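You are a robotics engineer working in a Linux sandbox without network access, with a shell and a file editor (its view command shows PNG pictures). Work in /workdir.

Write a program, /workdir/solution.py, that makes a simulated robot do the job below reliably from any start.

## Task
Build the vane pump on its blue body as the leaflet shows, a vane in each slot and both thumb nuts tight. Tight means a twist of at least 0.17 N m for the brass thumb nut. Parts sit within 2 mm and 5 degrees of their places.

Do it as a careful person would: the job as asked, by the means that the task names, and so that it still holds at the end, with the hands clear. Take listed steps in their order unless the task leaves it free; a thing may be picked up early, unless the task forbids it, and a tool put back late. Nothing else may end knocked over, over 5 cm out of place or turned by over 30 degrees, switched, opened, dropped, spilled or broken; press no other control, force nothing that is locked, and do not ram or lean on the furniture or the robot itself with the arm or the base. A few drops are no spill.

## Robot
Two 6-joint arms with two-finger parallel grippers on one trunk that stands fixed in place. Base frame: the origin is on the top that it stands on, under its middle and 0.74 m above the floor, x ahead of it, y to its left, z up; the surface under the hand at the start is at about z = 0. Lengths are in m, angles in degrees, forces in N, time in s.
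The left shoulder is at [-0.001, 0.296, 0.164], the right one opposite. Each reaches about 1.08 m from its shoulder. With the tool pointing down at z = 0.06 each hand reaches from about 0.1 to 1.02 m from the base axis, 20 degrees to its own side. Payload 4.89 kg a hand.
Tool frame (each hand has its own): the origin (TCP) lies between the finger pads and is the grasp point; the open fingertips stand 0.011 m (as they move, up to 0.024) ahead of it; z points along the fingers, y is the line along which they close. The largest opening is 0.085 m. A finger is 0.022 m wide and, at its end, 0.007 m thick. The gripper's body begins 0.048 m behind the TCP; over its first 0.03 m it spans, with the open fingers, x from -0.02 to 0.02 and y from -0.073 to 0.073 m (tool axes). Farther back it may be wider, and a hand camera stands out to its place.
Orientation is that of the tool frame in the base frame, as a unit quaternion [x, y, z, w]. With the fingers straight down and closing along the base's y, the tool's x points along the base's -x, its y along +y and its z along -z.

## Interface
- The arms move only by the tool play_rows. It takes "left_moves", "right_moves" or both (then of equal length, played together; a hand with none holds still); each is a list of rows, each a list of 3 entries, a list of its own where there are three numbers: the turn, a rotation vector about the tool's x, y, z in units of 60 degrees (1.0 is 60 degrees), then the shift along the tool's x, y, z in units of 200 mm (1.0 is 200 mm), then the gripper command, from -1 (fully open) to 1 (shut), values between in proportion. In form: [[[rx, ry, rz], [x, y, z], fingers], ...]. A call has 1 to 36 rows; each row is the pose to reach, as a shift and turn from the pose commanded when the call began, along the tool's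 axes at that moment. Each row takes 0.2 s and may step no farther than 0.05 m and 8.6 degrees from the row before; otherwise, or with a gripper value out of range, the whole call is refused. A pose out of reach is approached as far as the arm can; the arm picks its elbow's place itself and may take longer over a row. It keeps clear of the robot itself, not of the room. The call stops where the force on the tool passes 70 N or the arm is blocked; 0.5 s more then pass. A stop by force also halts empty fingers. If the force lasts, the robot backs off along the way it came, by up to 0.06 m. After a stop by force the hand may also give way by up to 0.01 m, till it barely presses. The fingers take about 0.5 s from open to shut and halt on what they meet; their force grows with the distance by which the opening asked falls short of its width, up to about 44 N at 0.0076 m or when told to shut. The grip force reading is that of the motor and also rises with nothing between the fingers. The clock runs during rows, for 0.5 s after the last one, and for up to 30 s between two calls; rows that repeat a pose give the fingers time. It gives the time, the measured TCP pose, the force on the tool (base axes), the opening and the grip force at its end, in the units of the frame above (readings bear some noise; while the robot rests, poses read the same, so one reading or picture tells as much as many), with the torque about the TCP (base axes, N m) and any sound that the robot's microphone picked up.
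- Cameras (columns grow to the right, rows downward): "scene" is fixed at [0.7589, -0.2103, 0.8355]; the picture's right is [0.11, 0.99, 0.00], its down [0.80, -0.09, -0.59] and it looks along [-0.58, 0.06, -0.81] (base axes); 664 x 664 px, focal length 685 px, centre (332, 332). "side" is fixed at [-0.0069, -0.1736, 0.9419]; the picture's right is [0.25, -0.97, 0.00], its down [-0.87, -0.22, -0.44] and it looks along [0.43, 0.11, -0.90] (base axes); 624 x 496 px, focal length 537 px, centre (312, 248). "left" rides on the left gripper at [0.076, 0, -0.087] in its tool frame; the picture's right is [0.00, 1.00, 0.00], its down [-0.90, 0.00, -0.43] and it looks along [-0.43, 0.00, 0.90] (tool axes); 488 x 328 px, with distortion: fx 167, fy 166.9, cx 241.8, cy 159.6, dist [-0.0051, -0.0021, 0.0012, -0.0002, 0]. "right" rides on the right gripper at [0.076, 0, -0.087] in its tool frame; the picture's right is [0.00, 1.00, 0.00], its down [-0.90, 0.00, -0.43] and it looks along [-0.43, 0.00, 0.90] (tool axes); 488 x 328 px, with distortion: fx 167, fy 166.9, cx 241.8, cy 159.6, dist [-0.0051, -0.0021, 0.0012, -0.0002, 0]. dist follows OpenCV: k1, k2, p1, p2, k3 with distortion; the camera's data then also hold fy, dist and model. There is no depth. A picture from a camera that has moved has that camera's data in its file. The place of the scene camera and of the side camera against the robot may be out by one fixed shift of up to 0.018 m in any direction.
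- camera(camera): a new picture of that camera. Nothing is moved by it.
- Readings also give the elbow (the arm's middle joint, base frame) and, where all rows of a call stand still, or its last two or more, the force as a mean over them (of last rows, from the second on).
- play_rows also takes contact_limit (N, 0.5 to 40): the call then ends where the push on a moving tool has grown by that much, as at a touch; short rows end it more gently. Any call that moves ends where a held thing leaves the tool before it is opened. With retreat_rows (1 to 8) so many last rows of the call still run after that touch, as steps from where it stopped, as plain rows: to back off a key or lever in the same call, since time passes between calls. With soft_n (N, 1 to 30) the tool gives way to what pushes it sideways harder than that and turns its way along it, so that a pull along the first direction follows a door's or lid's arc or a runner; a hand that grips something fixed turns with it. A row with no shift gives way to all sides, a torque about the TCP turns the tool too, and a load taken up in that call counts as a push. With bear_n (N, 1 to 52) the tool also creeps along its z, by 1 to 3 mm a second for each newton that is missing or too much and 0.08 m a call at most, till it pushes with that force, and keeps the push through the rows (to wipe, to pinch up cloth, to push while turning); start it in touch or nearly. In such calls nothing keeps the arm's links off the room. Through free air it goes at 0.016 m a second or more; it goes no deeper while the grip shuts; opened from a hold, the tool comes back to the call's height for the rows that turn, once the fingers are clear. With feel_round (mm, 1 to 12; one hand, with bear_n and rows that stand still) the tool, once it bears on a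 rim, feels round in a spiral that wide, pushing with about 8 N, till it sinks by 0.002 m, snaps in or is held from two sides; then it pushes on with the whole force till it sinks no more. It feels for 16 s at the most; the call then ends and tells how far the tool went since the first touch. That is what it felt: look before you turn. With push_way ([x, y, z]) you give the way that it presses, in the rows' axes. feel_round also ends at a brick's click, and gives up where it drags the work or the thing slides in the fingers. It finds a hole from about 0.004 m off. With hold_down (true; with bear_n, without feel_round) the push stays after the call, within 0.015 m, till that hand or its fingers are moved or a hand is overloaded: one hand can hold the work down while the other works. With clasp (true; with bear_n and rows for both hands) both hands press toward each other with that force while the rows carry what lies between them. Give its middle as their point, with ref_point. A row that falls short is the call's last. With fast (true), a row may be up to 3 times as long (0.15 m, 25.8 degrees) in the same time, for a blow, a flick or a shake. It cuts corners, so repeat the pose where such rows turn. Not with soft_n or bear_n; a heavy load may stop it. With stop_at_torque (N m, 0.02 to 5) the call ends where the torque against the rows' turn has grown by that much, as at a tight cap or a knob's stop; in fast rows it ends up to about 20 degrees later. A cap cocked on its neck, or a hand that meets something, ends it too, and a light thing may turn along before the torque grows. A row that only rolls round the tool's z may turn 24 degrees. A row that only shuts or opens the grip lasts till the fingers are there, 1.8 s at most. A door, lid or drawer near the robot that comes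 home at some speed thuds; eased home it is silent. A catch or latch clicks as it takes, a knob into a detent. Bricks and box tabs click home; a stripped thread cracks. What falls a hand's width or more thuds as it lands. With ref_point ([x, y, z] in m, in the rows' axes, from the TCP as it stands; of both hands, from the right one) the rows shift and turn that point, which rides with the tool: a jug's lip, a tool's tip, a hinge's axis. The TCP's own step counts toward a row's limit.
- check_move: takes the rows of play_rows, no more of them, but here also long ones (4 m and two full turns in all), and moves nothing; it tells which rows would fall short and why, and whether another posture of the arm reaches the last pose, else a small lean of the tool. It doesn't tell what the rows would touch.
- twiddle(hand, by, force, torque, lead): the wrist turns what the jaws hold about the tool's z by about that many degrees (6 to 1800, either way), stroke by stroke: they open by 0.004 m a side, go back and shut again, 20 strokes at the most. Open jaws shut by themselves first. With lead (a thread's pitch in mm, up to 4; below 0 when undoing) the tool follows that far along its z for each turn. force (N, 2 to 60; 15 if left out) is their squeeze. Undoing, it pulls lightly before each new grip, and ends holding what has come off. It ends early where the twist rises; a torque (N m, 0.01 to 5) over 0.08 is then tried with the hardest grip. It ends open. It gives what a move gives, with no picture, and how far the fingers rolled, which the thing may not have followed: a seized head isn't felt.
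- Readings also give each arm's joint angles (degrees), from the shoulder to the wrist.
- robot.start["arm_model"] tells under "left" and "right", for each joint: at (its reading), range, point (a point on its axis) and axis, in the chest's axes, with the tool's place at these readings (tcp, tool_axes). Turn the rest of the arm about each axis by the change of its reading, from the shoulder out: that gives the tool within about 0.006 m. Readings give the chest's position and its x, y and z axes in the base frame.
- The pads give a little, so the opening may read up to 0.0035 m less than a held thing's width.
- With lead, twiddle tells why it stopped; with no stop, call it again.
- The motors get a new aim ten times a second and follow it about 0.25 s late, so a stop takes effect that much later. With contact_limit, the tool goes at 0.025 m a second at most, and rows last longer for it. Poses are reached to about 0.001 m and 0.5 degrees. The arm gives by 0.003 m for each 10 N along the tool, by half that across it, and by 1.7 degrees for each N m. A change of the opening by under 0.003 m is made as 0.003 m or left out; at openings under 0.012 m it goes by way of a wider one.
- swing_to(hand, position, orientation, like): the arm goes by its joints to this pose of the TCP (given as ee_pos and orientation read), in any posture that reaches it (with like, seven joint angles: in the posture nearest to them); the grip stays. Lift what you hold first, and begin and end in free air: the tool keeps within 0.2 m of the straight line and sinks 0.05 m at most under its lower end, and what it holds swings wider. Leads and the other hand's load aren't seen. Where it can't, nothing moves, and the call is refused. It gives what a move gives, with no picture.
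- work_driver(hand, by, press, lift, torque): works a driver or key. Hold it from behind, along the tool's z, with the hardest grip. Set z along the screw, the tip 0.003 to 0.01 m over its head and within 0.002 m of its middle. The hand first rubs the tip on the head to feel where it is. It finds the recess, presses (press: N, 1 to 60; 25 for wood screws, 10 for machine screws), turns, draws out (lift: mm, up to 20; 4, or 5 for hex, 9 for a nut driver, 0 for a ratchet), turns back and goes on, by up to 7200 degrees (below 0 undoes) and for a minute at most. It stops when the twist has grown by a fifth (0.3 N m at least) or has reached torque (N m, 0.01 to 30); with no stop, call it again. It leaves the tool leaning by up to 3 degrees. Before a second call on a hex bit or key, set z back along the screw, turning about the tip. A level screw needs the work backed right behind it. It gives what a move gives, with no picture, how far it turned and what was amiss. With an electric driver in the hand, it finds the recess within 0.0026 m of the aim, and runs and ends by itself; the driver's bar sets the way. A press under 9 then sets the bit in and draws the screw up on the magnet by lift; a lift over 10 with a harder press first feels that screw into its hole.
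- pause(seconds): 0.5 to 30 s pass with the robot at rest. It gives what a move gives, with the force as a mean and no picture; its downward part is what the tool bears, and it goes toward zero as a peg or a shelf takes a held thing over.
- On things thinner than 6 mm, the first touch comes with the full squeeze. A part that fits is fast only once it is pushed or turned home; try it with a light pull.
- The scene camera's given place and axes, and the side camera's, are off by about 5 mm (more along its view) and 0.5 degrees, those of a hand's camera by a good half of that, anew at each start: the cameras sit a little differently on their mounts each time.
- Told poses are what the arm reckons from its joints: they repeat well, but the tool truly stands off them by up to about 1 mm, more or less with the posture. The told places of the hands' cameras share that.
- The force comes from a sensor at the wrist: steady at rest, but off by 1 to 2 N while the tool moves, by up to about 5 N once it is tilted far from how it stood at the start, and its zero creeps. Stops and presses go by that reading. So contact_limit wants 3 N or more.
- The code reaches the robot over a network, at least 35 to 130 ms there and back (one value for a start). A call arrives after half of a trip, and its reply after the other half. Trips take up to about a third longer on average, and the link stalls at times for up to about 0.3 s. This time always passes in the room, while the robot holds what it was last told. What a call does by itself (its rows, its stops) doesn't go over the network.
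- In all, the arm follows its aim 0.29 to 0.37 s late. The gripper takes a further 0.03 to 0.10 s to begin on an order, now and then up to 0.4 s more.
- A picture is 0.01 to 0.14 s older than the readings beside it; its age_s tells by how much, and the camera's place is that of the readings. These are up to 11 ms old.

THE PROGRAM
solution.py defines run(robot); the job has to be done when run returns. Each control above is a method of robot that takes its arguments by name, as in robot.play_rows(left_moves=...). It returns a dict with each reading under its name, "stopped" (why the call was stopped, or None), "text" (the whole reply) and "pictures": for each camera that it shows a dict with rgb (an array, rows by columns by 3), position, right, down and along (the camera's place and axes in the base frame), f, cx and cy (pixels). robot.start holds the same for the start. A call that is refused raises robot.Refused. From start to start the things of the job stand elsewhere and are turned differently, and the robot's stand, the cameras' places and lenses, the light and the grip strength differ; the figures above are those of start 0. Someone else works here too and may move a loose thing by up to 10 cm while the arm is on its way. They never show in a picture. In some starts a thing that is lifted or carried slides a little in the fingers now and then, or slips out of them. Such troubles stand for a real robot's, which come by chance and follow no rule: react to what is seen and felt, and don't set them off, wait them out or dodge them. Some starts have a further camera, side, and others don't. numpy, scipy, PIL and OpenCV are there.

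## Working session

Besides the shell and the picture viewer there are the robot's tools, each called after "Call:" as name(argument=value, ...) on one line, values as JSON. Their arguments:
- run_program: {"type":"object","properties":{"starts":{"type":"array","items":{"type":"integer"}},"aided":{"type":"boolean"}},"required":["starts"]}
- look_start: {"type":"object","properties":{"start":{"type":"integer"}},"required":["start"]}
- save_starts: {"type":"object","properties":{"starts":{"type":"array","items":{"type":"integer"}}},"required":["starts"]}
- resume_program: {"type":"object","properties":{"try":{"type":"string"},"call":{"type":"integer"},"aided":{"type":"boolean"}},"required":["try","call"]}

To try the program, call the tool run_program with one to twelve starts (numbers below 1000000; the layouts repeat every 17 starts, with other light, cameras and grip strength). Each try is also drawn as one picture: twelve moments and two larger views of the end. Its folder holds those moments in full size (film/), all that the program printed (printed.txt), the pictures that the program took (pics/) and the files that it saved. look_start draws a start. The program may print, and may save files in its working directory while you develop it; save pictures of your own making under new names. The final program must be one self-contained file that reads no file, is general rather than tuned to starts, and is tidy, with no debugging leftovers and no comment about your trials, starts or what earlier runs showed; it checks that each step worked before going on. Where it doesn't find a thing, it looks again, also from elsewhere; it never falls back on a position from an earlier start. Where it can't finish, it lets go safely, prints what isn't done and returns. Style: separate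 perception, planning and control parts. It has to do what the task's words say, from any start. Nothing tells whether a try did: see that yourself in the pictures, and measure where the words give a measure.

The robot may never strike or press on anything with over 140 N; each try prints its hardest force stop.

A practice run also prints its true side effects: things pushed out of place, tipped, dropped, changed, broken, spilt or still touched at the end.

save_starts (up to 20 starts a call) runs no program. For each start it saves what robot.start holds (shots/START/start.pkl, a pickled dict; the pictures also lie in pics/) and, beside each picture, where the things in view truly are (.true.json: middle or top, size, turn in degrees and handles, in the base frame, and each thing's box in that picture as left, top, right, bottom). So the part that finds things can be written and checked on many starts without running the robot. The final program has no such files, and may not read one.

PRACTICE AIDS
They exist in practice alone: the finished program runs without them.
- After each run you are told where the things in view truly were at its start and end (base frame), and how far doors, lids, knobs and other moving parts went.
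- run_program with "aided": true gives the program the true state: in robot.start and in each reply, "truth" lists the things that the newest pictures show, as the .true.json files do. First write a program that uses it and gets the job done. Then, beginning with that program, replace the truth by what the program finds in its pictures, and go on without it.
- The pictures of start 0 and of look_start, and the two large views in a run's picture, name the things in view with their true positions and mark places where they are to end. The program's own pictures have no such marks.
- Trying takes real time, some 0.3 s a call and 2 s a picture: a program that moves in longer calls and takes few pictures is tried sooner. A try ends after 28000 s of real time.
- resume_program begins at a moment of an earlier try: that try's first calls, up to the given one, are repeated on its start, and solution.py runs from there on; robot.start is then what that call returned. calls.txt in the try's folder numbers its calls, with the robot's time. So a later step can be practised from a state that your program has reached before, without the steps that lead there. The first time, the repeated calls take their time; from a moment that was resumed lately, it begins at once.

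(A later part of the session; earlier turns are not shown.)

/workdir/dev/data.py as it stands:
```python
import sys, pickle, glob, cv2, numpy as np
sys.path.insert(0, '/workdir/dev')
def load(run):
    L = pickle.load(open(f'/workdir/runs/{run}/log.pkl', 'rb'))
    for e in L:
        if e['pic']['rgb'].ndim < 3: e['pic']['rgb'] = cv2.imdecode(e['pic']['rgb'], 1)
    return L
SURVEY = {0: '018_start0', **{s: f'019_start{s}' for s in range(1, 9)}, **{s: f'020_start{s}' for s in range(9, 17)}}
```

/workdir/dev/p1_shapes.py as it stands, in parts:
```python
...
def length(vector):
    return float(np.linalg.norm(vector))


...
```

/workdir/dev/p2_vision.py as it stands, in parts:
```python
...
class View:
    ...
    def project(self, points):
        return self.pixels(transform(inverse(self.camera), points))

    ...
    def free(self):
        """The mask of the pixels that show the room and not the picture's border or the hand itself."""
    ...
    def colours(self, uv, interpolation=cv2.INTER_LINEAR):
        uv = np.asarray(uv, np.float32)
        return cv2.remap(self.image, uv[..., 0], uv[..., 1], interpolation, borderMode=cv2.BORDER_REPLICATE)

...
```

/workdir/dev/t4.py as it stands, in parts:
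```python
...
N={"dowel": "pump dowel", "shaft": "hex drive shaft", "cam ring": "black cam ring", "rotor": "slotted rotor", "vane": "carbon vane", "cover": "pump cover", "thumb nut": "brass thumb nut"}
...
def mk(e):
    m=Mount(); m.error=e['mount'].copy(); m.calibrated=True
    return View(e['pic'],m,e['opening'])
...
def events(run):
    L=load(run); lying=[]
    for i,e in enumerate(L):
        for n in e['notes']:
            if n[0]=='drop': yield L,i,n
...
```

View /tmp/a.png

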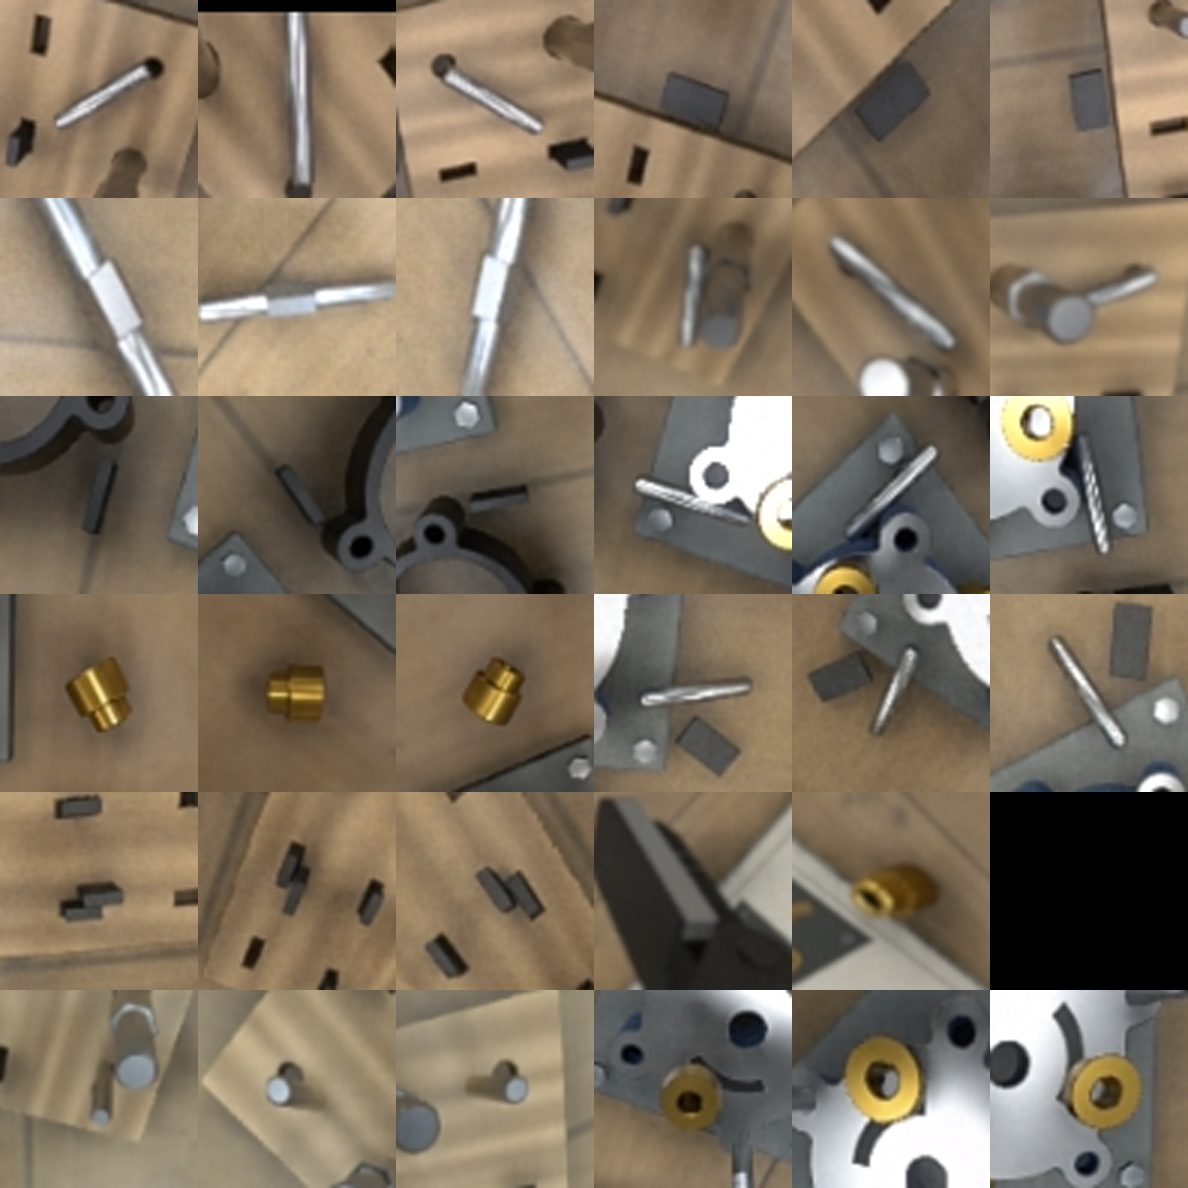

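```bash
cd /workdir/runs && for r in 028_start3 028_start6 028_start7 028_start10 029_start12 029_start14; do echo "#### $r"; grep -n -B3 -A1 "TROUBLE" $r/dev.txt | grep -v "^[0-9]*-\[{" | sed 's/array//g; s/ M=\[[^]]*\]//; s/  */ /g' | cut -c1-220; grep -n "left the tool" $r/calls.txt | cut -c1-200; done; head -5 028_start3/calls.txt
```

```text
#### 028_start3
130- located 34 [ 52.45 662.38 0. ] [63.46 0. 0. ] 0.79 432 T d=[ 0. -0.6 0. ] yaw=1 tilt=0
131- 343.1 l shut: p=[ 51.11 663.45 25.4 ] yaw=136.45 F=[0.3 0.1 0.5] w=80.0 g=36.0 
132- in hand 35 [-0.09 0.02 0. ] [-0. 0. -0.] 0.78 381 T d=[ 0.1 -0.8 -0.1] yaw=1 tilt=0
133: 346.5 l TROUBLE the left arm was stopped in row 5 (left hand): the held thing left the tool; the commanded pose is now the measured one: p=[ 51.22 663.49 149.73] yaw=136.45 F=[ 0.2 -0.2 -0.4] w=0.0 g=25.9 ['stopped 
#### 028_start6
148- located 45 [200.89 -25.48 0. ] [6.03 0. 0. ] 0.8 221 T d=[ 0.1 -0.5 0. ] yaw=-0 tilt=0
149- 427.7 r shut: p=[200.48 -24.78 38.39] yaw=36.00 F=[-0.9 -0.8 0.8] w=53.6 g=33.8 
150- in hand 46 [ 0.24 -0.01 -0. ] [-0.19 0. 0. ] 0.75 190 T d=[-0.5 0.2 -0.1] yaw=-0 tilt=0
151: 429.3 r TROUBLE the right arm was stopped in row 4 (right hand): the held thing left the tool; the commanded pose is now the measured one: p=[200.39 -24.81 54.7 ] yaw=36.00 F=[-0.2 -0.9 -0.7] w=19.6 g=4.1 ['stopped 
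#### 028_start7
153- located 47 [187.51 261.68 0. ] [29.69 0. 0. ] 0.81 220 T d=[-0.5 -0.7 0. ] yaw=0 tilt=0
154- 448.7 r shut: p=[186.84 261.08 38.99] yaw=60.41 F=[ 0.5 0.5 -0.9] w=53.6 g=33.5 
155- in hand 48 [-0.21 0.12 0. ] [0.2 0. 0. ] 0.79 190 T d=[-1.4 -0.7 0.1] yaw=0 tilt=0
156: 450.5 r TROUBLE the right arm was stopped in row 4 (right hand): the held thing left the tool; the commanded pose is now the measured one: p=[187.07 261.85 54.59] yaw=60.41 F=[-0.1 -0.3 -1. ] w=0.0 g=18.7 ['stopped 
#### 028_start10
12- located 26 [ 215.64 -190.99 5. ] [-64.28 0. 0. ] 0.62 446 T d=[-1.6 -0. 0. ] yaw=0 tilt=0
13- 164.5 r shut: p=[ 215.82 -191.08 63.73] yaw=85.70 F=[-0.3 0.5 -0.3] w=8.0 g=44.4 
14- in hand 27 [-0.03 0.01 0. ] [ 0. 0. -0.] 0.42 6 T d=[-1.5 0.2 -0.1] yaw=0 tilt=0
15: 170.1 r TROUBLE the right arm was stopped in row 8 (right hand): the held thing left the tool; the commanded pose is now the measured one: p=[276.87 -43.69 175.13] yaw=35.28 F=[-0.5 0.5 0. ] w=0.0 g=35.6 ['stopped in
#### 029_start12
29- located 44 [ 170.37 -156.93 5. ] [-87.6 0. 0. ] 0.73 290 T d=[-0.4 -1.1 0. ] yaw=-0 tilt=0
30- 275.6 r shut: p=[ 170.16 -157.06 45.41] yaw=92.43 F=[0. 0.5 0.5] w=4.9 g=35.6 
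31- in hand 45 [-0.12 -0. -0. ] [-0. 0. 0.] 0.97 2 T d=[-0.1 -1.1 0.2] yaw=-0 tilt=0
32:TROUBLE the right arm was stopped in row 4 (right hand): the held thing left the tool; the commanded pose is now the measured one
33- plan right grasp [ 0. 0. 40.41] [180. -0. 0.] turn 0 drop 0
--
58- located 70 [ 217.92 -154.84 5. ] [-87.55 0. 0. ] 0.66 301 T d=[ 0.1 -1.2 0. ] yaw=-0 tilt=0
59- 430.9 r shut: p=[ 217.65 -154.71 63.99] yaw=32.27 F=[ 0. -0.1 0.6] w=8.0 g=39.2 
60- in hand 71 [-0.05 -0.01 0. ] [-0. 0. 0.] 0.39 6 T d=[ 0.2 -1.3 0.1] yaw=-0 tilt=0
61:TROUBLE the right arm was stopped in row 5 (right hand): the held thing left the tool; the commanded pose is now the measured one
#### 029_start14
11- located 26 [ 174.49 -102.26 0. ] [0. 0. 0.] 0.86 54 T d=[-0.5 -1.7 0.6] yaw=0 tilt=0
12- 168.1 r shut: p=[ 174.05 -102.42 33.69] yaw=59.90 F=[-0.5 -0.4 0.3] w=20.9 g=39.2 
13- in hand 27 [-0.34 0. 0. ] [ 0. 0. -0.] 0.77 35 T d=[-1.3 -1.9 0.8] yaw=-0 tilt=0
14:TROUBLE the right arm was stopped in row 3 (right hand): the held thing left the tool; the commanded pose is now the measured one
15- plan right grasp [ 0. 0. 33.28] [ 0. -0. 0.] turn 150 drop 0
1 0.1 s camera
2 0.2 s camera
3 5.2 s play_rows
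4 7.7 s play_rows
5 12.9 s play_rows
```

```bash
cd /workdir/dev && cat > t5.py <<'E'
from t4 import *
for run in sys.argv[1:]:
    saved=pickle.load(open(f'/tmp/lying_{run}.pkl','rb'))
    L=load(run)
    for L,i,(_,k,first,spot,body,holder) in events(run):
        views=[mk(e) for e in L[first:i+1]]
        if not views or not L[i]['truth']: continue
        before=[t for t in L[first-1]['truth'] or [] if t['name']==N[k]]
        now=[t for t in L[i]['truth'] if t['name']==N[k]]
        moved=max(now,key=lambda t:min([length(np.array(t['centre'])-b['centre']) for b in before] or [1]))
        c=np.array(moved['centre'])*1000
        up={'dowel':24,'shaft':48,'vane':13,'thumb nut':10}.get(k,13) if moved['tilt']<10 or moved['tilt']>170 else {'dowel':4,'shaft':7,'vane':2.5,'thumb nut':10}.get(k,13)
        off={'thumb nut':7.5*(moved['tilt']<10),'cam ring':36,'cover':25,'rotor':11}.get(k,0)
        out=[]
        for v in views:
            im=v.image[v.free()]
            w=lambda p:(p[...,0]-p[...,2])/(p.sum(-1)+15)
            col=v.colours(v.project((c+[0,-off,up])[None,None]))[0,0]
            out.append(f"wood w{np.median(w(im)):.2f} b{np.median(im.mean(-1)):.0f} part w{w(col):.2f} b{col.mean():.0f}")
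        print(run[4:],k,moved['tilt'],' | '.join(out))
E
python t5.py 029_start2 029_start5 029_start9 029_start12 029_start14 029_start15
```

```text
start2 thumb nut 0 wood w0.11 b119 part w0.27 b71 | wood w0.12 b123 part w0.25 b141 | wood w0.11 b121 part w0.26 b124
start2 thumb nut 180 wood w0.10 b123 part w0.02 b102 | wood w0.10 b116 part w0.30 b47 | wood w0.10 b124 part w0.12 b130
start2 cam ring 0 wood w0.10 b114 part w-0.02 b53 | wood w0.09 b119 part w-0.02 b56 | wood w0.10 b114 part w-0.02 b81
start2 vane 0 wood w0.10 b124 part w0.02 b62 | wood w0.11 b113 part w0.01 b53 | wood w0.10 b126 part w0.02 b81
start2 vane 0 wood w0.10 b110 part w0.03 b75 | wood w0.11 b117 part w0.03 b69 | wood w0.10 b127 part w0.01 b78
start2 dowel 90 wood w0.11 b123 part w-0.00 b124 | wood w0.12 b123 part w-0.01 b142 | wood w0.10 b124 part w-0.00 b149
start2 vane 1 wood w0.12 b122 part w0.02 b80 | wood w0.12 b119 part w0.04 b63 | wood w0.11 b126 part w0.01 b84
start2 shaft 0 wood w0.12 b121 part w-0.00 b246 | wood w0.12 b129 part w-0.01 b92 | wood w0.11 b124 part w-0.01 b154
start2 dowel 0 wood w0.11 b129 part w0.00 b253 | wood w0.11 b115 part w-0.00 b199 | wood w0.10 b126 part w-0.01 b159
start5 thumb nut 0 wood w0.09 b120 part w0.27 b79 | wood w0.10 b105 part w0.26 b91 | wood w0.10 b110 part w0.27 b95
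start5 thumb nut 0 wood w0.09 b120 part w0.28 b85 | wood w0.10 b109 part w0.18 b202 | wood w0.11 b111 part w0.05 b229
start5 rotor 0 wood w0.11 b101 part w-0.03 b64 | wood w0.10 b93 part w-0.02 b144 | wood w0.08 b98 part w-0.02 b177
start5 vane 90 wood w0.10 b105 part w-0.01 b50 | wood w0.10 b109 part w-0.00 b54 | wood w0.10 b109 part w-0.00 b54
start5 vane 0 wood w0.11 b117 part w0.01 b79 | wood w0.11 b110 part w0.01 b65 | wood w0.10 b106 part w-0.00 b78
start5 dowel 90 wood w0.10 b114 part w-0.01 b205 | wood w0.10 b111 part w-0.02 b149 | wood w0.10 b114 part w-0.02 b141
start5 vane 0 wood w0.11 b108 part w0.00 b66 | wood w0.11 b115 part w0.03 b70 | wood w0.10 b108 part w-0.00 b84
start5 shaft 0 wood w0.11 b126 part w-0.02 b218 | wood w0.11 b105 part w-0.02 b62 | wood w0.11 b109 part w-0.02 b185
start5 dowel 0 wood w0.11 b115 part w-0.00 b252 | wood w0.11 b99 part w0.00 b57 | wood w0.11 b105 part w-0.01 b179
start9 thumb nut 0 wood w0.14 b102 part w0.26 b177 | wood w0.13 b102 part w0.13 b211 | wood w0.13 b101 part w0.29 b105
start9 thumb nut 90 wood w0.12 b115 part w0.20 b157 | wood w0.11 b110 part w0.26 b143 | wood w0.14 b108 part w0.29 b139
start9 cam ring 0 wood w0.13 b89 part w0.02 b69 | wood w0.13 b95 part w0.01 b56 | wood w0.12 b109 part w0.01 b52
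start9 vane 0 wood w0.11 b119 part w0.02 b76 | wood w0.13 b122 part w0.05 b58 | wood w0.13 b111 part w0.03 b72
start9 vane 90 wood w0.11 b114 part w0.01 b76 | wood w0.13 b115 part w0.01 b66 | wood w0.11 b110 part w0.02 b76
start9 dowel 75 wood w0.11 b117 part w0.00 b186 | wood w0.13 b114 part w0.01 b189 | wood w0.10 b123 part w0.01 b163
start9 shaft 90 wood w0.11 b121 part w-0.00 b252 | wood w0.13 b106 part w-0.00 b225 | wood w0.11 b116 part w0.01 b93
start9 dowel 0 wood w0.11 b124 part w0.01 b160 | wood w0.13 b113 part w0.01 b161 | wood w0.13 b112 part w0.00 b236
start12 thumb nut 0 wood w0.09 b133 part w0.23 b86 | wood w0.11 b115 part w0.21 b191 | wood w0.10 b126 part w0.26 b169
start12 thumb nut 0 wood w0.09 b154 part w0.12 b216 | wood w0.11 b125 part w0.29 b54 | wood w0.10 b130 part w0.14 b212
start12 cover 0 wood w0.10 b114 part w-0.01 b170 | wood w0.11 b115 part w-0.01 b174 | wood w0.10 b124 part w-0.00 b242
start12 vane 90 wood w0.09 b120 part w-0.01 b71 | wood w0.11 b119 part w-0.01 b60 | wood w0.10 b129 part w-0.01 b90
start12 dowel 90 wood w0.09 b131 part w0.00 b165 | wood w0.11 b122 part w-0.01 b155 | wood w0.10 b122 part w-0.00 b176
start12 vane 0 wood w0.09 b127 part w0.01 b101 | wood w0.11 b115 part w0.00 b80 | wood w0.10 b121 part w0.01 b85
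start12 shaft 0 wood w0.09 b147 part w-0.02 b121 | wood w0.11 b121 part w-0.02 b190 | wood w0.10 b137 part w-0.02 b138
start14 thumb nut 0 wood w0.14 b146 part w0.29 b157 | wood w0.15 b141 part w0.28 b122 | wood w0.15 b136 part w0.05 b231
start14 rotor 0 wood w0.14 b124 part w0.02 b59 | wood w0.14 b118 part w0.02 b96 | wood w0.11 b124 part w0.03 b158
start14 vane 0 wood w0.08 b147 part w0.04 b94 | wood w0.11 b140 part w0.00 b100 | wood w0.11 b161 part w0.03 b98
start14 vane 90 wood w0.08 b160 part w-0.01 b98 | wood w0.10 b158 part w-0.01 b82 | wood w0.09 b155 part w-0.00 b93
start14 dowel 0 wood w0.09 b160 part w-0.01 b238 | wood w0.11 b138 part w-0.01 b235 | wood w0.11 b148 part w-0.00 b254
start14 vane 0 wood w0.09 b161 part w0.04 b118 | wood w0.11 b139 part w0.03 b84 | wood w0.11 b149 part w0.01 b83
start14 shaft 90 wood w0.08 b165 part w-0.02 b240 | wood w0.10 b166 part w-0.04 b202 | wood w0.09 b160 part w-0.02 b249
start14 dowel 0 wood w0.08 b151 part w-0.01 b196 | wood w0.11 b151 part w-0.00 b252 | wood w0.11 b147 part w-0.00 b253
start15 thumb nut 0 wood w0.05 b128 part w0.21 b103 | wood w0.08 b114 part w0.27 b94 | wood w0.08 b122 part w0.08 b137
start15 thumb nut 0 wood w0.06 b124 part w0.26 b66 | wood w0.09 b115 part w0.24 b148 | wood w0.08 b134 part w0.00 b250
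start15 cam ring 0 wood w0.07 b115 part w-0.05 b63 | wood w0.07 b113 part w-0.05 b51 | wood w0.06 b107 part w-0.05 b76
start15 vane 0 wood w0.08 b134 part w-0.00 b95 | wood w0.09 b113 part w-0.02 b75 | wood w0.07 b129 part w0.00 b107
start15 vane 90 wood w0.07 b122 part w-0.04 b64 | wood w0.08 b125 part w-0.04 b77 | wood w0.08 b120 part w-0.04 b88
start15 dowel 0 wood w0.08 b127 part w-0.01 b230 | wood w0.09 b124 part w-0.02 b67 | wood w0.08 b122 part w-0.03 b212
start15 vane 90 wood w0.07 b126 part w-0.03 b71 | wood w0.08 b112 part w-0.04 b65 | wood w0.08 b121 part w-0.04 b91
start15 shaft 0 wood w0.08 b130 part w-0.04 b205 | wood w0.09 b126 part w-0.04 b60 | wood w0.08 b124 part w-0.04 b190
start15 dowel 0 wood w0.08 b136 part w-0.01 b136 | wood w0.09 b131 part w-0.03 b187 | wood w0.08 b126 part w-0.03 b155
```

```bash
cd /workdir/runs && for r in 028_start4 028_start5 028_start8 028_start9; do echo "#### $r"; grep -E "^==|inspected|proud|borne|felt round|tried" $r/dev.txt | sed 's/array//g; s/: p=.*//; s/  */ /g; s/\[ /[/g' | tr '\n' ' ' | sed 's/==/\n==/g' | cut -c1-260; echo; done
```

```text
#### 028_start4

== dowel 1 0  233.1 r pressed, proud 0.20  inspected 29 [0.1 -0.04 0. ] [0. 0. 0.] 0.31 26 T d=[-0.6 -0.4 0. ] yaw=0 tilt=0 
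== dowel 2 0  317.8 r pressed, proud 0.49  inspected 34 [0.21 0.13 0. ] [0. 0. 0.] 0.61 26 T d=[-0.3 -0.9 0. ] yaw=0 tilt=0 
== shaft 0  359.0 r pressed, proud 0.34  inspected 38 [-0.01 0.01 0. ] [0.2 0. 0. ] 0.49 57 T d=[-0.7 -1. 0. ] yaw=0 tilt=0 
== cam ring 0  405.2 r pressed, proud 0.96  inspected 43 [0.22 -0.25 0. ] [-0.21 0. 0. ] 0.61 374 T d=[-0.5 -1. 0. ] yaw=0 tilt=0 
== rotor 0  454.9 r pressed, proud 1.18  inspected 48 [-0.04 -0.1 0. ] [-0.66 0. 0. ] 0.72 193 T d=[-0.7 -1. 0. ] yaw=0 tilt=0 
== vane 1 0  500.9 r pressed, proud 0.88  inspected 53 [-0.01 -0.02 0. ] [-0. 0. 0.] 0.64 23 T d=[-0.7 -0.8 0. ] yaw=0 tilt=0 
== vane 2 0  550.2 r pressed, proud 0.92  inspected 58 [0.21 0.31 0. ] [-0.01 0. 0. ] 0.72 22 T d=[-1.2 -0.8 0. ] yaw=-1 tilt=0 
== vane 3 0  596.8 r pressed, proud 1.06  inspected 63 [0.19 0.03 0. ] [0.06 0. 0. ] 0.64 19 T d=[-1.3 -1. 0. ] yaw=0 tilt=0 
== vane 4 0  641.9 r pressed, proud 0.85  inspected 68 [0.16 -0.06 0. ] [-0.08 0. 0. ] 0.57 19 T d=[-0.8 -1.2 0. ] yaw=-1 tilt=0 
== vane 5 0  690.3 r pressed, proud 1.02  inspected 73 [-0.22 0.09 0. ] [-0.11 0. 0. ] 0.77 23 T d=[-1.3 -0.1 0. ] yaw=0 tilt=0 
== vane 6 0  735.3 r pressed, proud 1.20  inspected 78 [-0.22 0.01 0. ] [-0. 0. 0.] 0.62 20 T d=[-0.2 -0.9 0. ] yaw=-1 tilt=0 
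== cover 0 
== cover 1  788.0 r borne foot [0.54 -0.08 0.44] [-0.34 -0.02 0.15]  803.9 r pressed, proud 1.03  inspected 88 [0.46 -0.04 0. ] [0.19 0. 0. ] 0.74 283 T d=[-0.5 -1. 0.6] yaw=0 tilt=0 
== thumb nut 1 0  995.1 r tried 0.20  996.9 r tried 0.26  1010.9 r pressed, proud 1.03  inspected 93 [0.07 -0.34 0. ] [0. 0. 0.] 0.74 55 T d=[-0.2 -1.1 0.6] yaw=0 tilt=0 
== thumb nut 2 0  1199.2 r tried 0.25  1214.4 r pressed, proud 0.85  inspected 98 [0.16 -0.32 0. ] [0. 0. 0.] 0.73 55 T d=[-1.3 -0.9 0.6] yaw=0 tilt=0 

#### 028_start5

== dowel 1 0  237.9 r pressed, proud -0.02  inspected 29 [0.21 -0. 0. ] [0. 0. 0.] 0.53 26 T d=[0.5 0.9 0. ] yaw=0 tilt=0 
== dowel 2 0  325.5 r pressed, proud -0.15  inspected 34 [0.02 -0.06 0. ] [0. 0. 0.] 0.67 26 T d=[0.7 1.5 0. ] yaw=0 tilt=0 
== shaft 0  367.5 r pressed, proud 0.16  inspected 38 [0.02 0.2 0. ] [0.28 0. 0. ] 0.56 56 T d=[0.4 1.4 0. ] yaw=0 tilt=0 
== cam ring 0  412.1 r pressed, proud 0.40  inspected 43 [-0.16 0.45 0. ] [0.03 0. 0. ] 0.77 362 T d=[0.6 1.4 0. ] yaw=0 tilt=0 
== rotor 0  459.5 r pressed, proud 0.74  inspected 48 [-0.1 0.65 0. ] [-0.86 0. 0. ] 0.88 191 T d=[0.4 1.4 0. ] yaw=-1 tilt=0 
== vane 1 0  504.1 r pressed, proud 0.79  inspected 53 [-0.19 0.1 0. ] [0.02 0. 0. ] 0.56 23 T d=[0.4 1.6 0. ] yaw=-1 tilt=0 
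== vane 2 0  552.8 r pressed, proud 0.34  inspected 58 [-0.18 -0. 0. ] [0.04 0. 0. ] 0.67 22 T d=[0.9 1.5 0. ] yaw=0 tilt=0 
== vane 3 0  599.2 r pressed, proud 0.60  inspected 63 [0.18 0.12 0. ] [0.07 0. 0. ] 0.49 19 T d=[-0.2 1.3 0. ] yaw=0 tilt=0 
== vane 4 0  644.5 r pressed, proud 0.71  inspected 68 [-0.03 0.04 0. ] [-0.06 0. 0. ] 0.55 19 T d=[0.3 2.2 0. ] yaw=0 tilt=0 
== vane 5 0  693.5 r pressed, proud 0.83  inspected 73 [-0.23 -0. 0. ] [-0.02 0. 0. ] 0.78 21 T d=[0.8 1.3 0. ] yaw=2 tilt=0 
== vane 6 0  739.6 r pressed, proud 0.67  inspected 78 [-0.23 0.04 0. ] [-0.05 0. 0. ] 0.55 20 T d=[0.9 1.5 0. ] yaw=0 tilt=0 
== cover 0  791.1 r pressed, proud 0.65  inspected 83 [0.04 0.21 0. ] [-0.2 0. 0. ] 0.78 281 T d=[0.6 1.4 0.6] yaw=0 tilt=0 
== thumb nut 1 0  978.5 r tried 0.22  993.9 r pressed, proud 0.51  inspected 88 [0.36 0.16 0. ] [-0. 0. 0.] 0.87 55 T d=[0.8 1.3 0.6] yaw=0 tilt=0 
== thumb nut 2 0  1178.0 r tried 0.27  1193.0 r pressed, proud 0.67  inspected 93 [0.13 -0.33 0. ] [0. 0. 0.] 0.84 55 T d=[-0.1 1.5 0.6] yaw=0 tilt=0 

#### 028_start8

== dowel 1 0  238.3 r pressed, proud 0.47  inspected 29 [0.02 0.05 0. ] [-0. 0. 0.] 0.63 26 T d=[0.3 -0.3 0. ] yaw=0 tilt=1 
== dowel 2 0  326.5 r pressed, proud 0.16  inspected 34 [0.06 0.11 0. ] [-0. 0. 0.] 0.66 26 T d=[0.6 0.2 0. ] yaw=0 tilt=0 
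== shaft 0  370.1 r pressed, proud 0.46  inspected 38 [-0.05 0.3 0. ] [-0.06 0. 0. ] 0.55 55 T d=[0.2 0.2 0. ] yaw=0 tilt=0 
== cam ring 0  427.6 r pressed, proud 1.03  inspected 43 [0.12 0.42 0. ] [-0.09 0. 0. ] 0.72 367 T d=[0.4 0.2 0. ] yaw=0 tilt=0 
== rotor 0  475.0 r pressed, proud 0.66  inspected 48 [0.19 0.17 0. ] [-0.14 0. 0. ] 0.85 180 T d=[0.2 0.2 0. ] yaw=0 tilt=0 
== vane 1 0  520.8 r pressed, proud 1.06  inspected 53 [-0.03 -0.05 0. ] [-0.08 0. 0. ] 0.58 23 T d=[-0.8 0.4 0. ] yaw=-1 tilt=0 
== vane 2 0  569.0 r pressed, proud 0.47  inspected 58 [0.15 0.1 0. ] [0.04 0. 0. ] 0.58 23 T d=[-0.3 1.3 0. ] yaw=-1 tilt=0 
== vane 3 0  616.1 r pressed, proud 0.86  inspected 63 [-0.03 0.12 0. ] [0.05 0. 0. ] 0.58 18 T d=[0.6 0.1 0. ] yaw=-1 tilt=0 
== vane 4 0  662.1 r pressed, proud 1.12  inspected 68 [0.2 0.04 0. ] [-0.03 0. 0. ] 0.56 19 T d=[0.1 -0. 0. ] yaw=0 tilt=0 
== vane 5 0  711.5 r pressed, proud 1.03  inspected 73 [-0.22 0. 0. ] [-0.01 0. 0. ] 0.68 22 T d=[-0.4 0. 0. ] yaw=0 tilt=0 
== vane 6 0  757.4 r pressed, proud 0.96  inspected 78 [-0.12 0.07 0. ] [0.02 0. 0. ] 0.57 20 T d=[-0.3 0.2 0. ] yaw=0 tilt=0 
== cover 0  810.2 r pressed, proud 0.91  inspected 83 [-0.11 0.21 0. ] [-0.1 0. 0. ] 0.75 284 T d=[0.4 0.2 0.6] yaw=0 tilt=0 
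== thumb nut 1 0  997.0 r tried 0.24  1012.4 r pressed, proud 0.81  inspected 88 [0.22 -0.06 0. ] [-0. 0. 0.] 0.83 55 T d=[0.7 0.1 0.6] yaw=0 tilt=0 
== thumb nut 2 0  1203.5 r tried 0.19  1205.2 r tried 0.23  1220.7 r pressed, proud 0.89  inspected 93 [0.23 -0.07 0. ] [-0. 0. 0.] 0.85 55 T d=[0.6 0.3 0.6] yaw=0 tilt=0 

#### 028_start9

== dowel 1 0  227.1 r pressed, proud 0.17  inspected 29 [0.11 -0.11 0. ] [0. 0. 0.] 0.6 26 T d=[-0.5 0.1 0. ] yaw=0 tilt=1 
== dowel 2 0  303.1 r pressed, proud 0.29  inspected 34 [-0.07 -0.13 0. ] [0. 0. 0.] 0.6 26 T d=[-0.3 0.8 0. ] yaw=0 tilt=1 
== shaft 0  341.7 r pressed, proud 0.79  inspected 38 [-0.13 0.06 0. ] [0.07 0. 0. ] 0.62 57 T d=[-0.7 0.7 0. ] yaw=0 tilt=0 
== cam ring 0  388.5 r pressed, proud 1.13  inspected 43 [-0.37 0.22 0. ] [0.09 0. 0. ] 0.74 362 T d=[-0.4 0.7 0. ] yaw=0 tilt=0 
== rotor 0  432.6 r pressed, proud 1.18  inspected 48 [0.38 -0.25 0. ] [-0.18 0. 0. ] 0.88 191 T d=[0.3 0.7 0. ] yaw=0 tilt=0 
== vane 1 0  474.3 r pressed, proud 1.19  inspected 53 [0.08 -0.07 0. ] [-0. 0. 0.] 0.59 23 T d=[0.3 0.9 0. ] yaw=0 tilt=0 
== vane 2 0  518.9 r pressed, proud 1.00  inspected 58 [0.18 -0.03 0. ] [0.09 0. 0. ] 0.78 22 T d=[-0.2 0.8 0. ] yaw=0 tilt=0 
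== vane 3 0  588.7 l pressed, proud 0.40  inspected 63 [-0.13 0.13 0. ] [-0.12 0. 0. ] 0.83 22 T d=[0.5 0.9 0. ] yaw=0 tilt=0 
== vane 4 0  631.8 l pressed, proud 0.26  inspected 68 [-0.13 0. 0. ] [-0.02 0. 0. ] 0.57 22 T d=[1. -0.2 0. ] yaw=-1 tilt=0 
== vane 5 0  675.2 l pressed, proud 0.43  inspected 73 [0.14 -0.04 0. ] [0.09 0. 0. ] 0.55 20 T d=[-0.5 -0.1 0. ] yaw=0 tilt=0 
== vane 6 0  721.9 l pressed, proud 0.33  inspected 78 [0.1 0.2 0. ] [0.08 0. 0. ] 0.65 22 T d=[-0.5 -0.9 0. ] yaw=-1 tilt=0 
== cover 0  787.3 r pressed, proud 1.02  inspected 83 [-0.24 0.24 0. ] [-0.09 0. 0. ] 0.75 277 T d=[-0.4 0.7 0.6] yaw=0 tilt=0 
== thumb nut 1 0  969.8 r tried 0.30  982.5 r pressed, proud 1.14  inspected 88 [0.04 0.06 0. ] [0. 0. 0.] 0.83 55 T d=[-0.3 0.5 0.6] yaw=0 tilt=0 
== thumb nut 2 0  1160.5 r tried 0.22  1174.4 r pressed, proud 1.01  inspected 93 [-0. -0.02 0. ] [0. 0. 0.] 0.87 55 T d=[-1.1 0.8 0.6] yaw=0 tilt=0 
```

```bash
cd /workdir/runs && sed -n '/== thumb nut 1/,/== thumb nut 2/p' 028_start4/dev.txt | grep -v "^\[{" | sed 's/array//g; s/  */ /g; s/\[ /[/g' | cut -c1-420; cat 028_start4/printed.txt | head; cat ../dev/layouts.py | head -30 | cut -c1-420
```

```text
== thumb nut 1 0
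 plan right grasp [0. 0. 33.28] [0. -0. 0.] turn 150 drop 0
 located 89 [447.18 -226.29 0. ] [0. 0. 0.] 0.72 55 T d=[-0.2 -0.7 0.6] yaw=0 tilt=0
 located 90 [447.4 -225.97 0. ] [0. 0. 0.] 0.82 55 T d=[-0.4 -1. 0.6] yaw=0 tilt=0
 820.7 r shut: p=[446.64 -225.85 32.71] yaw=-0.34 F=[0.1 -0.6 0. ] M=[0.09 0.01 0.04] w=22.0 g=34.8 
 in hand 91 [0.13 -0.01 0. ] [-0. 0. -0.] 0.88 36 T d=[-0.4 -1. 0.5] yaw=-0 tilt=0
 in hand 92 [0.3 0.02 -0.7 ] [-0. 0.47 -0.02] 0.62 36 T d=[-0.5 -0.6 -0.3] yaw=0 tilt=0
 pump seen [0. 0.16 0. ] [0.19 0. 0. ] 0.64 415
 before entry False [0.48 -0.73 12.92] [-0.04 0.54 0.35]
 832.0 r inserted True foot [0.32 0.33 7.42] [-0.04 0.54 0.35]: p=[255.7 -37.54 115.83] yaw=59.43 F=[0.2 0.3 0.7] M=[0.02 -0.05 0.05] w=22.0 g=34.8 ["stopped in row 5 (right hand): the force on the tool changed by as much as was asked; the commanded pose now lies on the row's line, as far along as the tool got"]
 896.5 r screwed: p=[256.5 -36.94 112.23] yaw=-110.36 F=[0.4 -0.6 -0.1] M=[0.1 0.05 0.03] w=32.7 g=0.1 ['fingers rolled: 1070.0', 'strokes: 7']
 957.6 r screwed: p=[256.3 -37.14 109.43] yaw=-109.95 F=[0.3 0.1 -0.1] M=[0. 0.03 0.03] w=32.7 g=0.0 ['fingers rolled: 900.0', 'strokes: 6']
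 990.6 r screwed: p=[256. -37.04 108.53] yaw=26.24 F=[0.2 -0.4 -0.5] M=[0.09 0.01 0.03] w=33.1 g=0.1 ['fingers rolled: 200.0', 'strokes: 4', 'stopped: the twist at the wrist rose to the torque asked for']
 995.1 r tried 0.20: p=[256. -37.04 108.53] yaw=25.18 F=[0.3 -0.3 0.6] M=[-0.15 0.02 0.23] w=21.3 g=35.0 
 996.9 r tried 0.26: p=[256. -37.04 108.53] yaw=23.77 F=[0.5 -0.4 0.6] M=[0.07 0.07 0.29] w=21.3 g=34.7 
 998.1 r opened: p=[256. -37.04 108.53] yaw=23.32 F=[0.7 0.1 0. ] M=[0. 0.09 0.03] w=37.2 g=0.1 
 1006.1 r push 1 miss [0.35 0.32 6.53]: p=[256.6 -36.64 122.03] yaw=45.03 F=[0.4 -0.9 -0.2] M=[0.13 0.03 0.05] w=0.0 g=26.9 
 1007.2 r push 2 miss [-0.25 -0.38 5.03]: p=[256. -37.34 120.53] yaw=45.03 F=[0.2 -1.6 1.1] M=[0.13 0.07 0.03] w=0.0 g=26.3 
 1008.4 r push 3 miss [-0.35 -0.38 5.03]: p=[255.9 -37.34 120.53] yaw=45.03 F=[0. -1. 2.6] M=[0.1 0.02 0.03] w=0.0 g=26.4 
 1009.6 r push 4 miss [-0.35 -0.38 5.03]: p=[255.9 -37.34 120.53] yaw=45.03 F=[-1. -2.2 7.6] M=[0.06 0.05 0.02] w=0.0 g=25.7 
 1010.9 r pressed, proud 1.03: p=[256.4 -36.84 120.53] yaw=45.03 F=[0.1 -0.6 -0.4] M=[0.12 -0.02 0.04] w=0.0 g=26.8 
 inspected 93 [0.07 -0.34 0. ] [0. 0. 0.] 0.74 55 T d=[-0.2 -1.1 0.6] yaw=0 tilt=0
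== thumb nut 2 0
LAYOUTS = {0: [('DOWELS', 374.0, -204.0, 5.0, 159.0), ('DOWELS', 340.0, -293.0, 5.0, 159.0), ('SHAFTS', 357.0, -248.0, 5.0, -111.0), ('ROTORS', 313.0, 189.0, 0.0, 164.0), ('VANES', 294.0, -173.0, 5.0, -111.0), ('VANES', 277.0, -218.0, 5.0, -111.0), ('VANES', 260.0, -263.0, 5.0, -111.0), ('VANES', 329.0, -187.0, 5.0, -111.0), ('VANES', 312.0, -231.0, 5.0, -111.0), ('VANES', 295.0, -276.0, 5.0, -111.0), ('RINGS', 153.0
```

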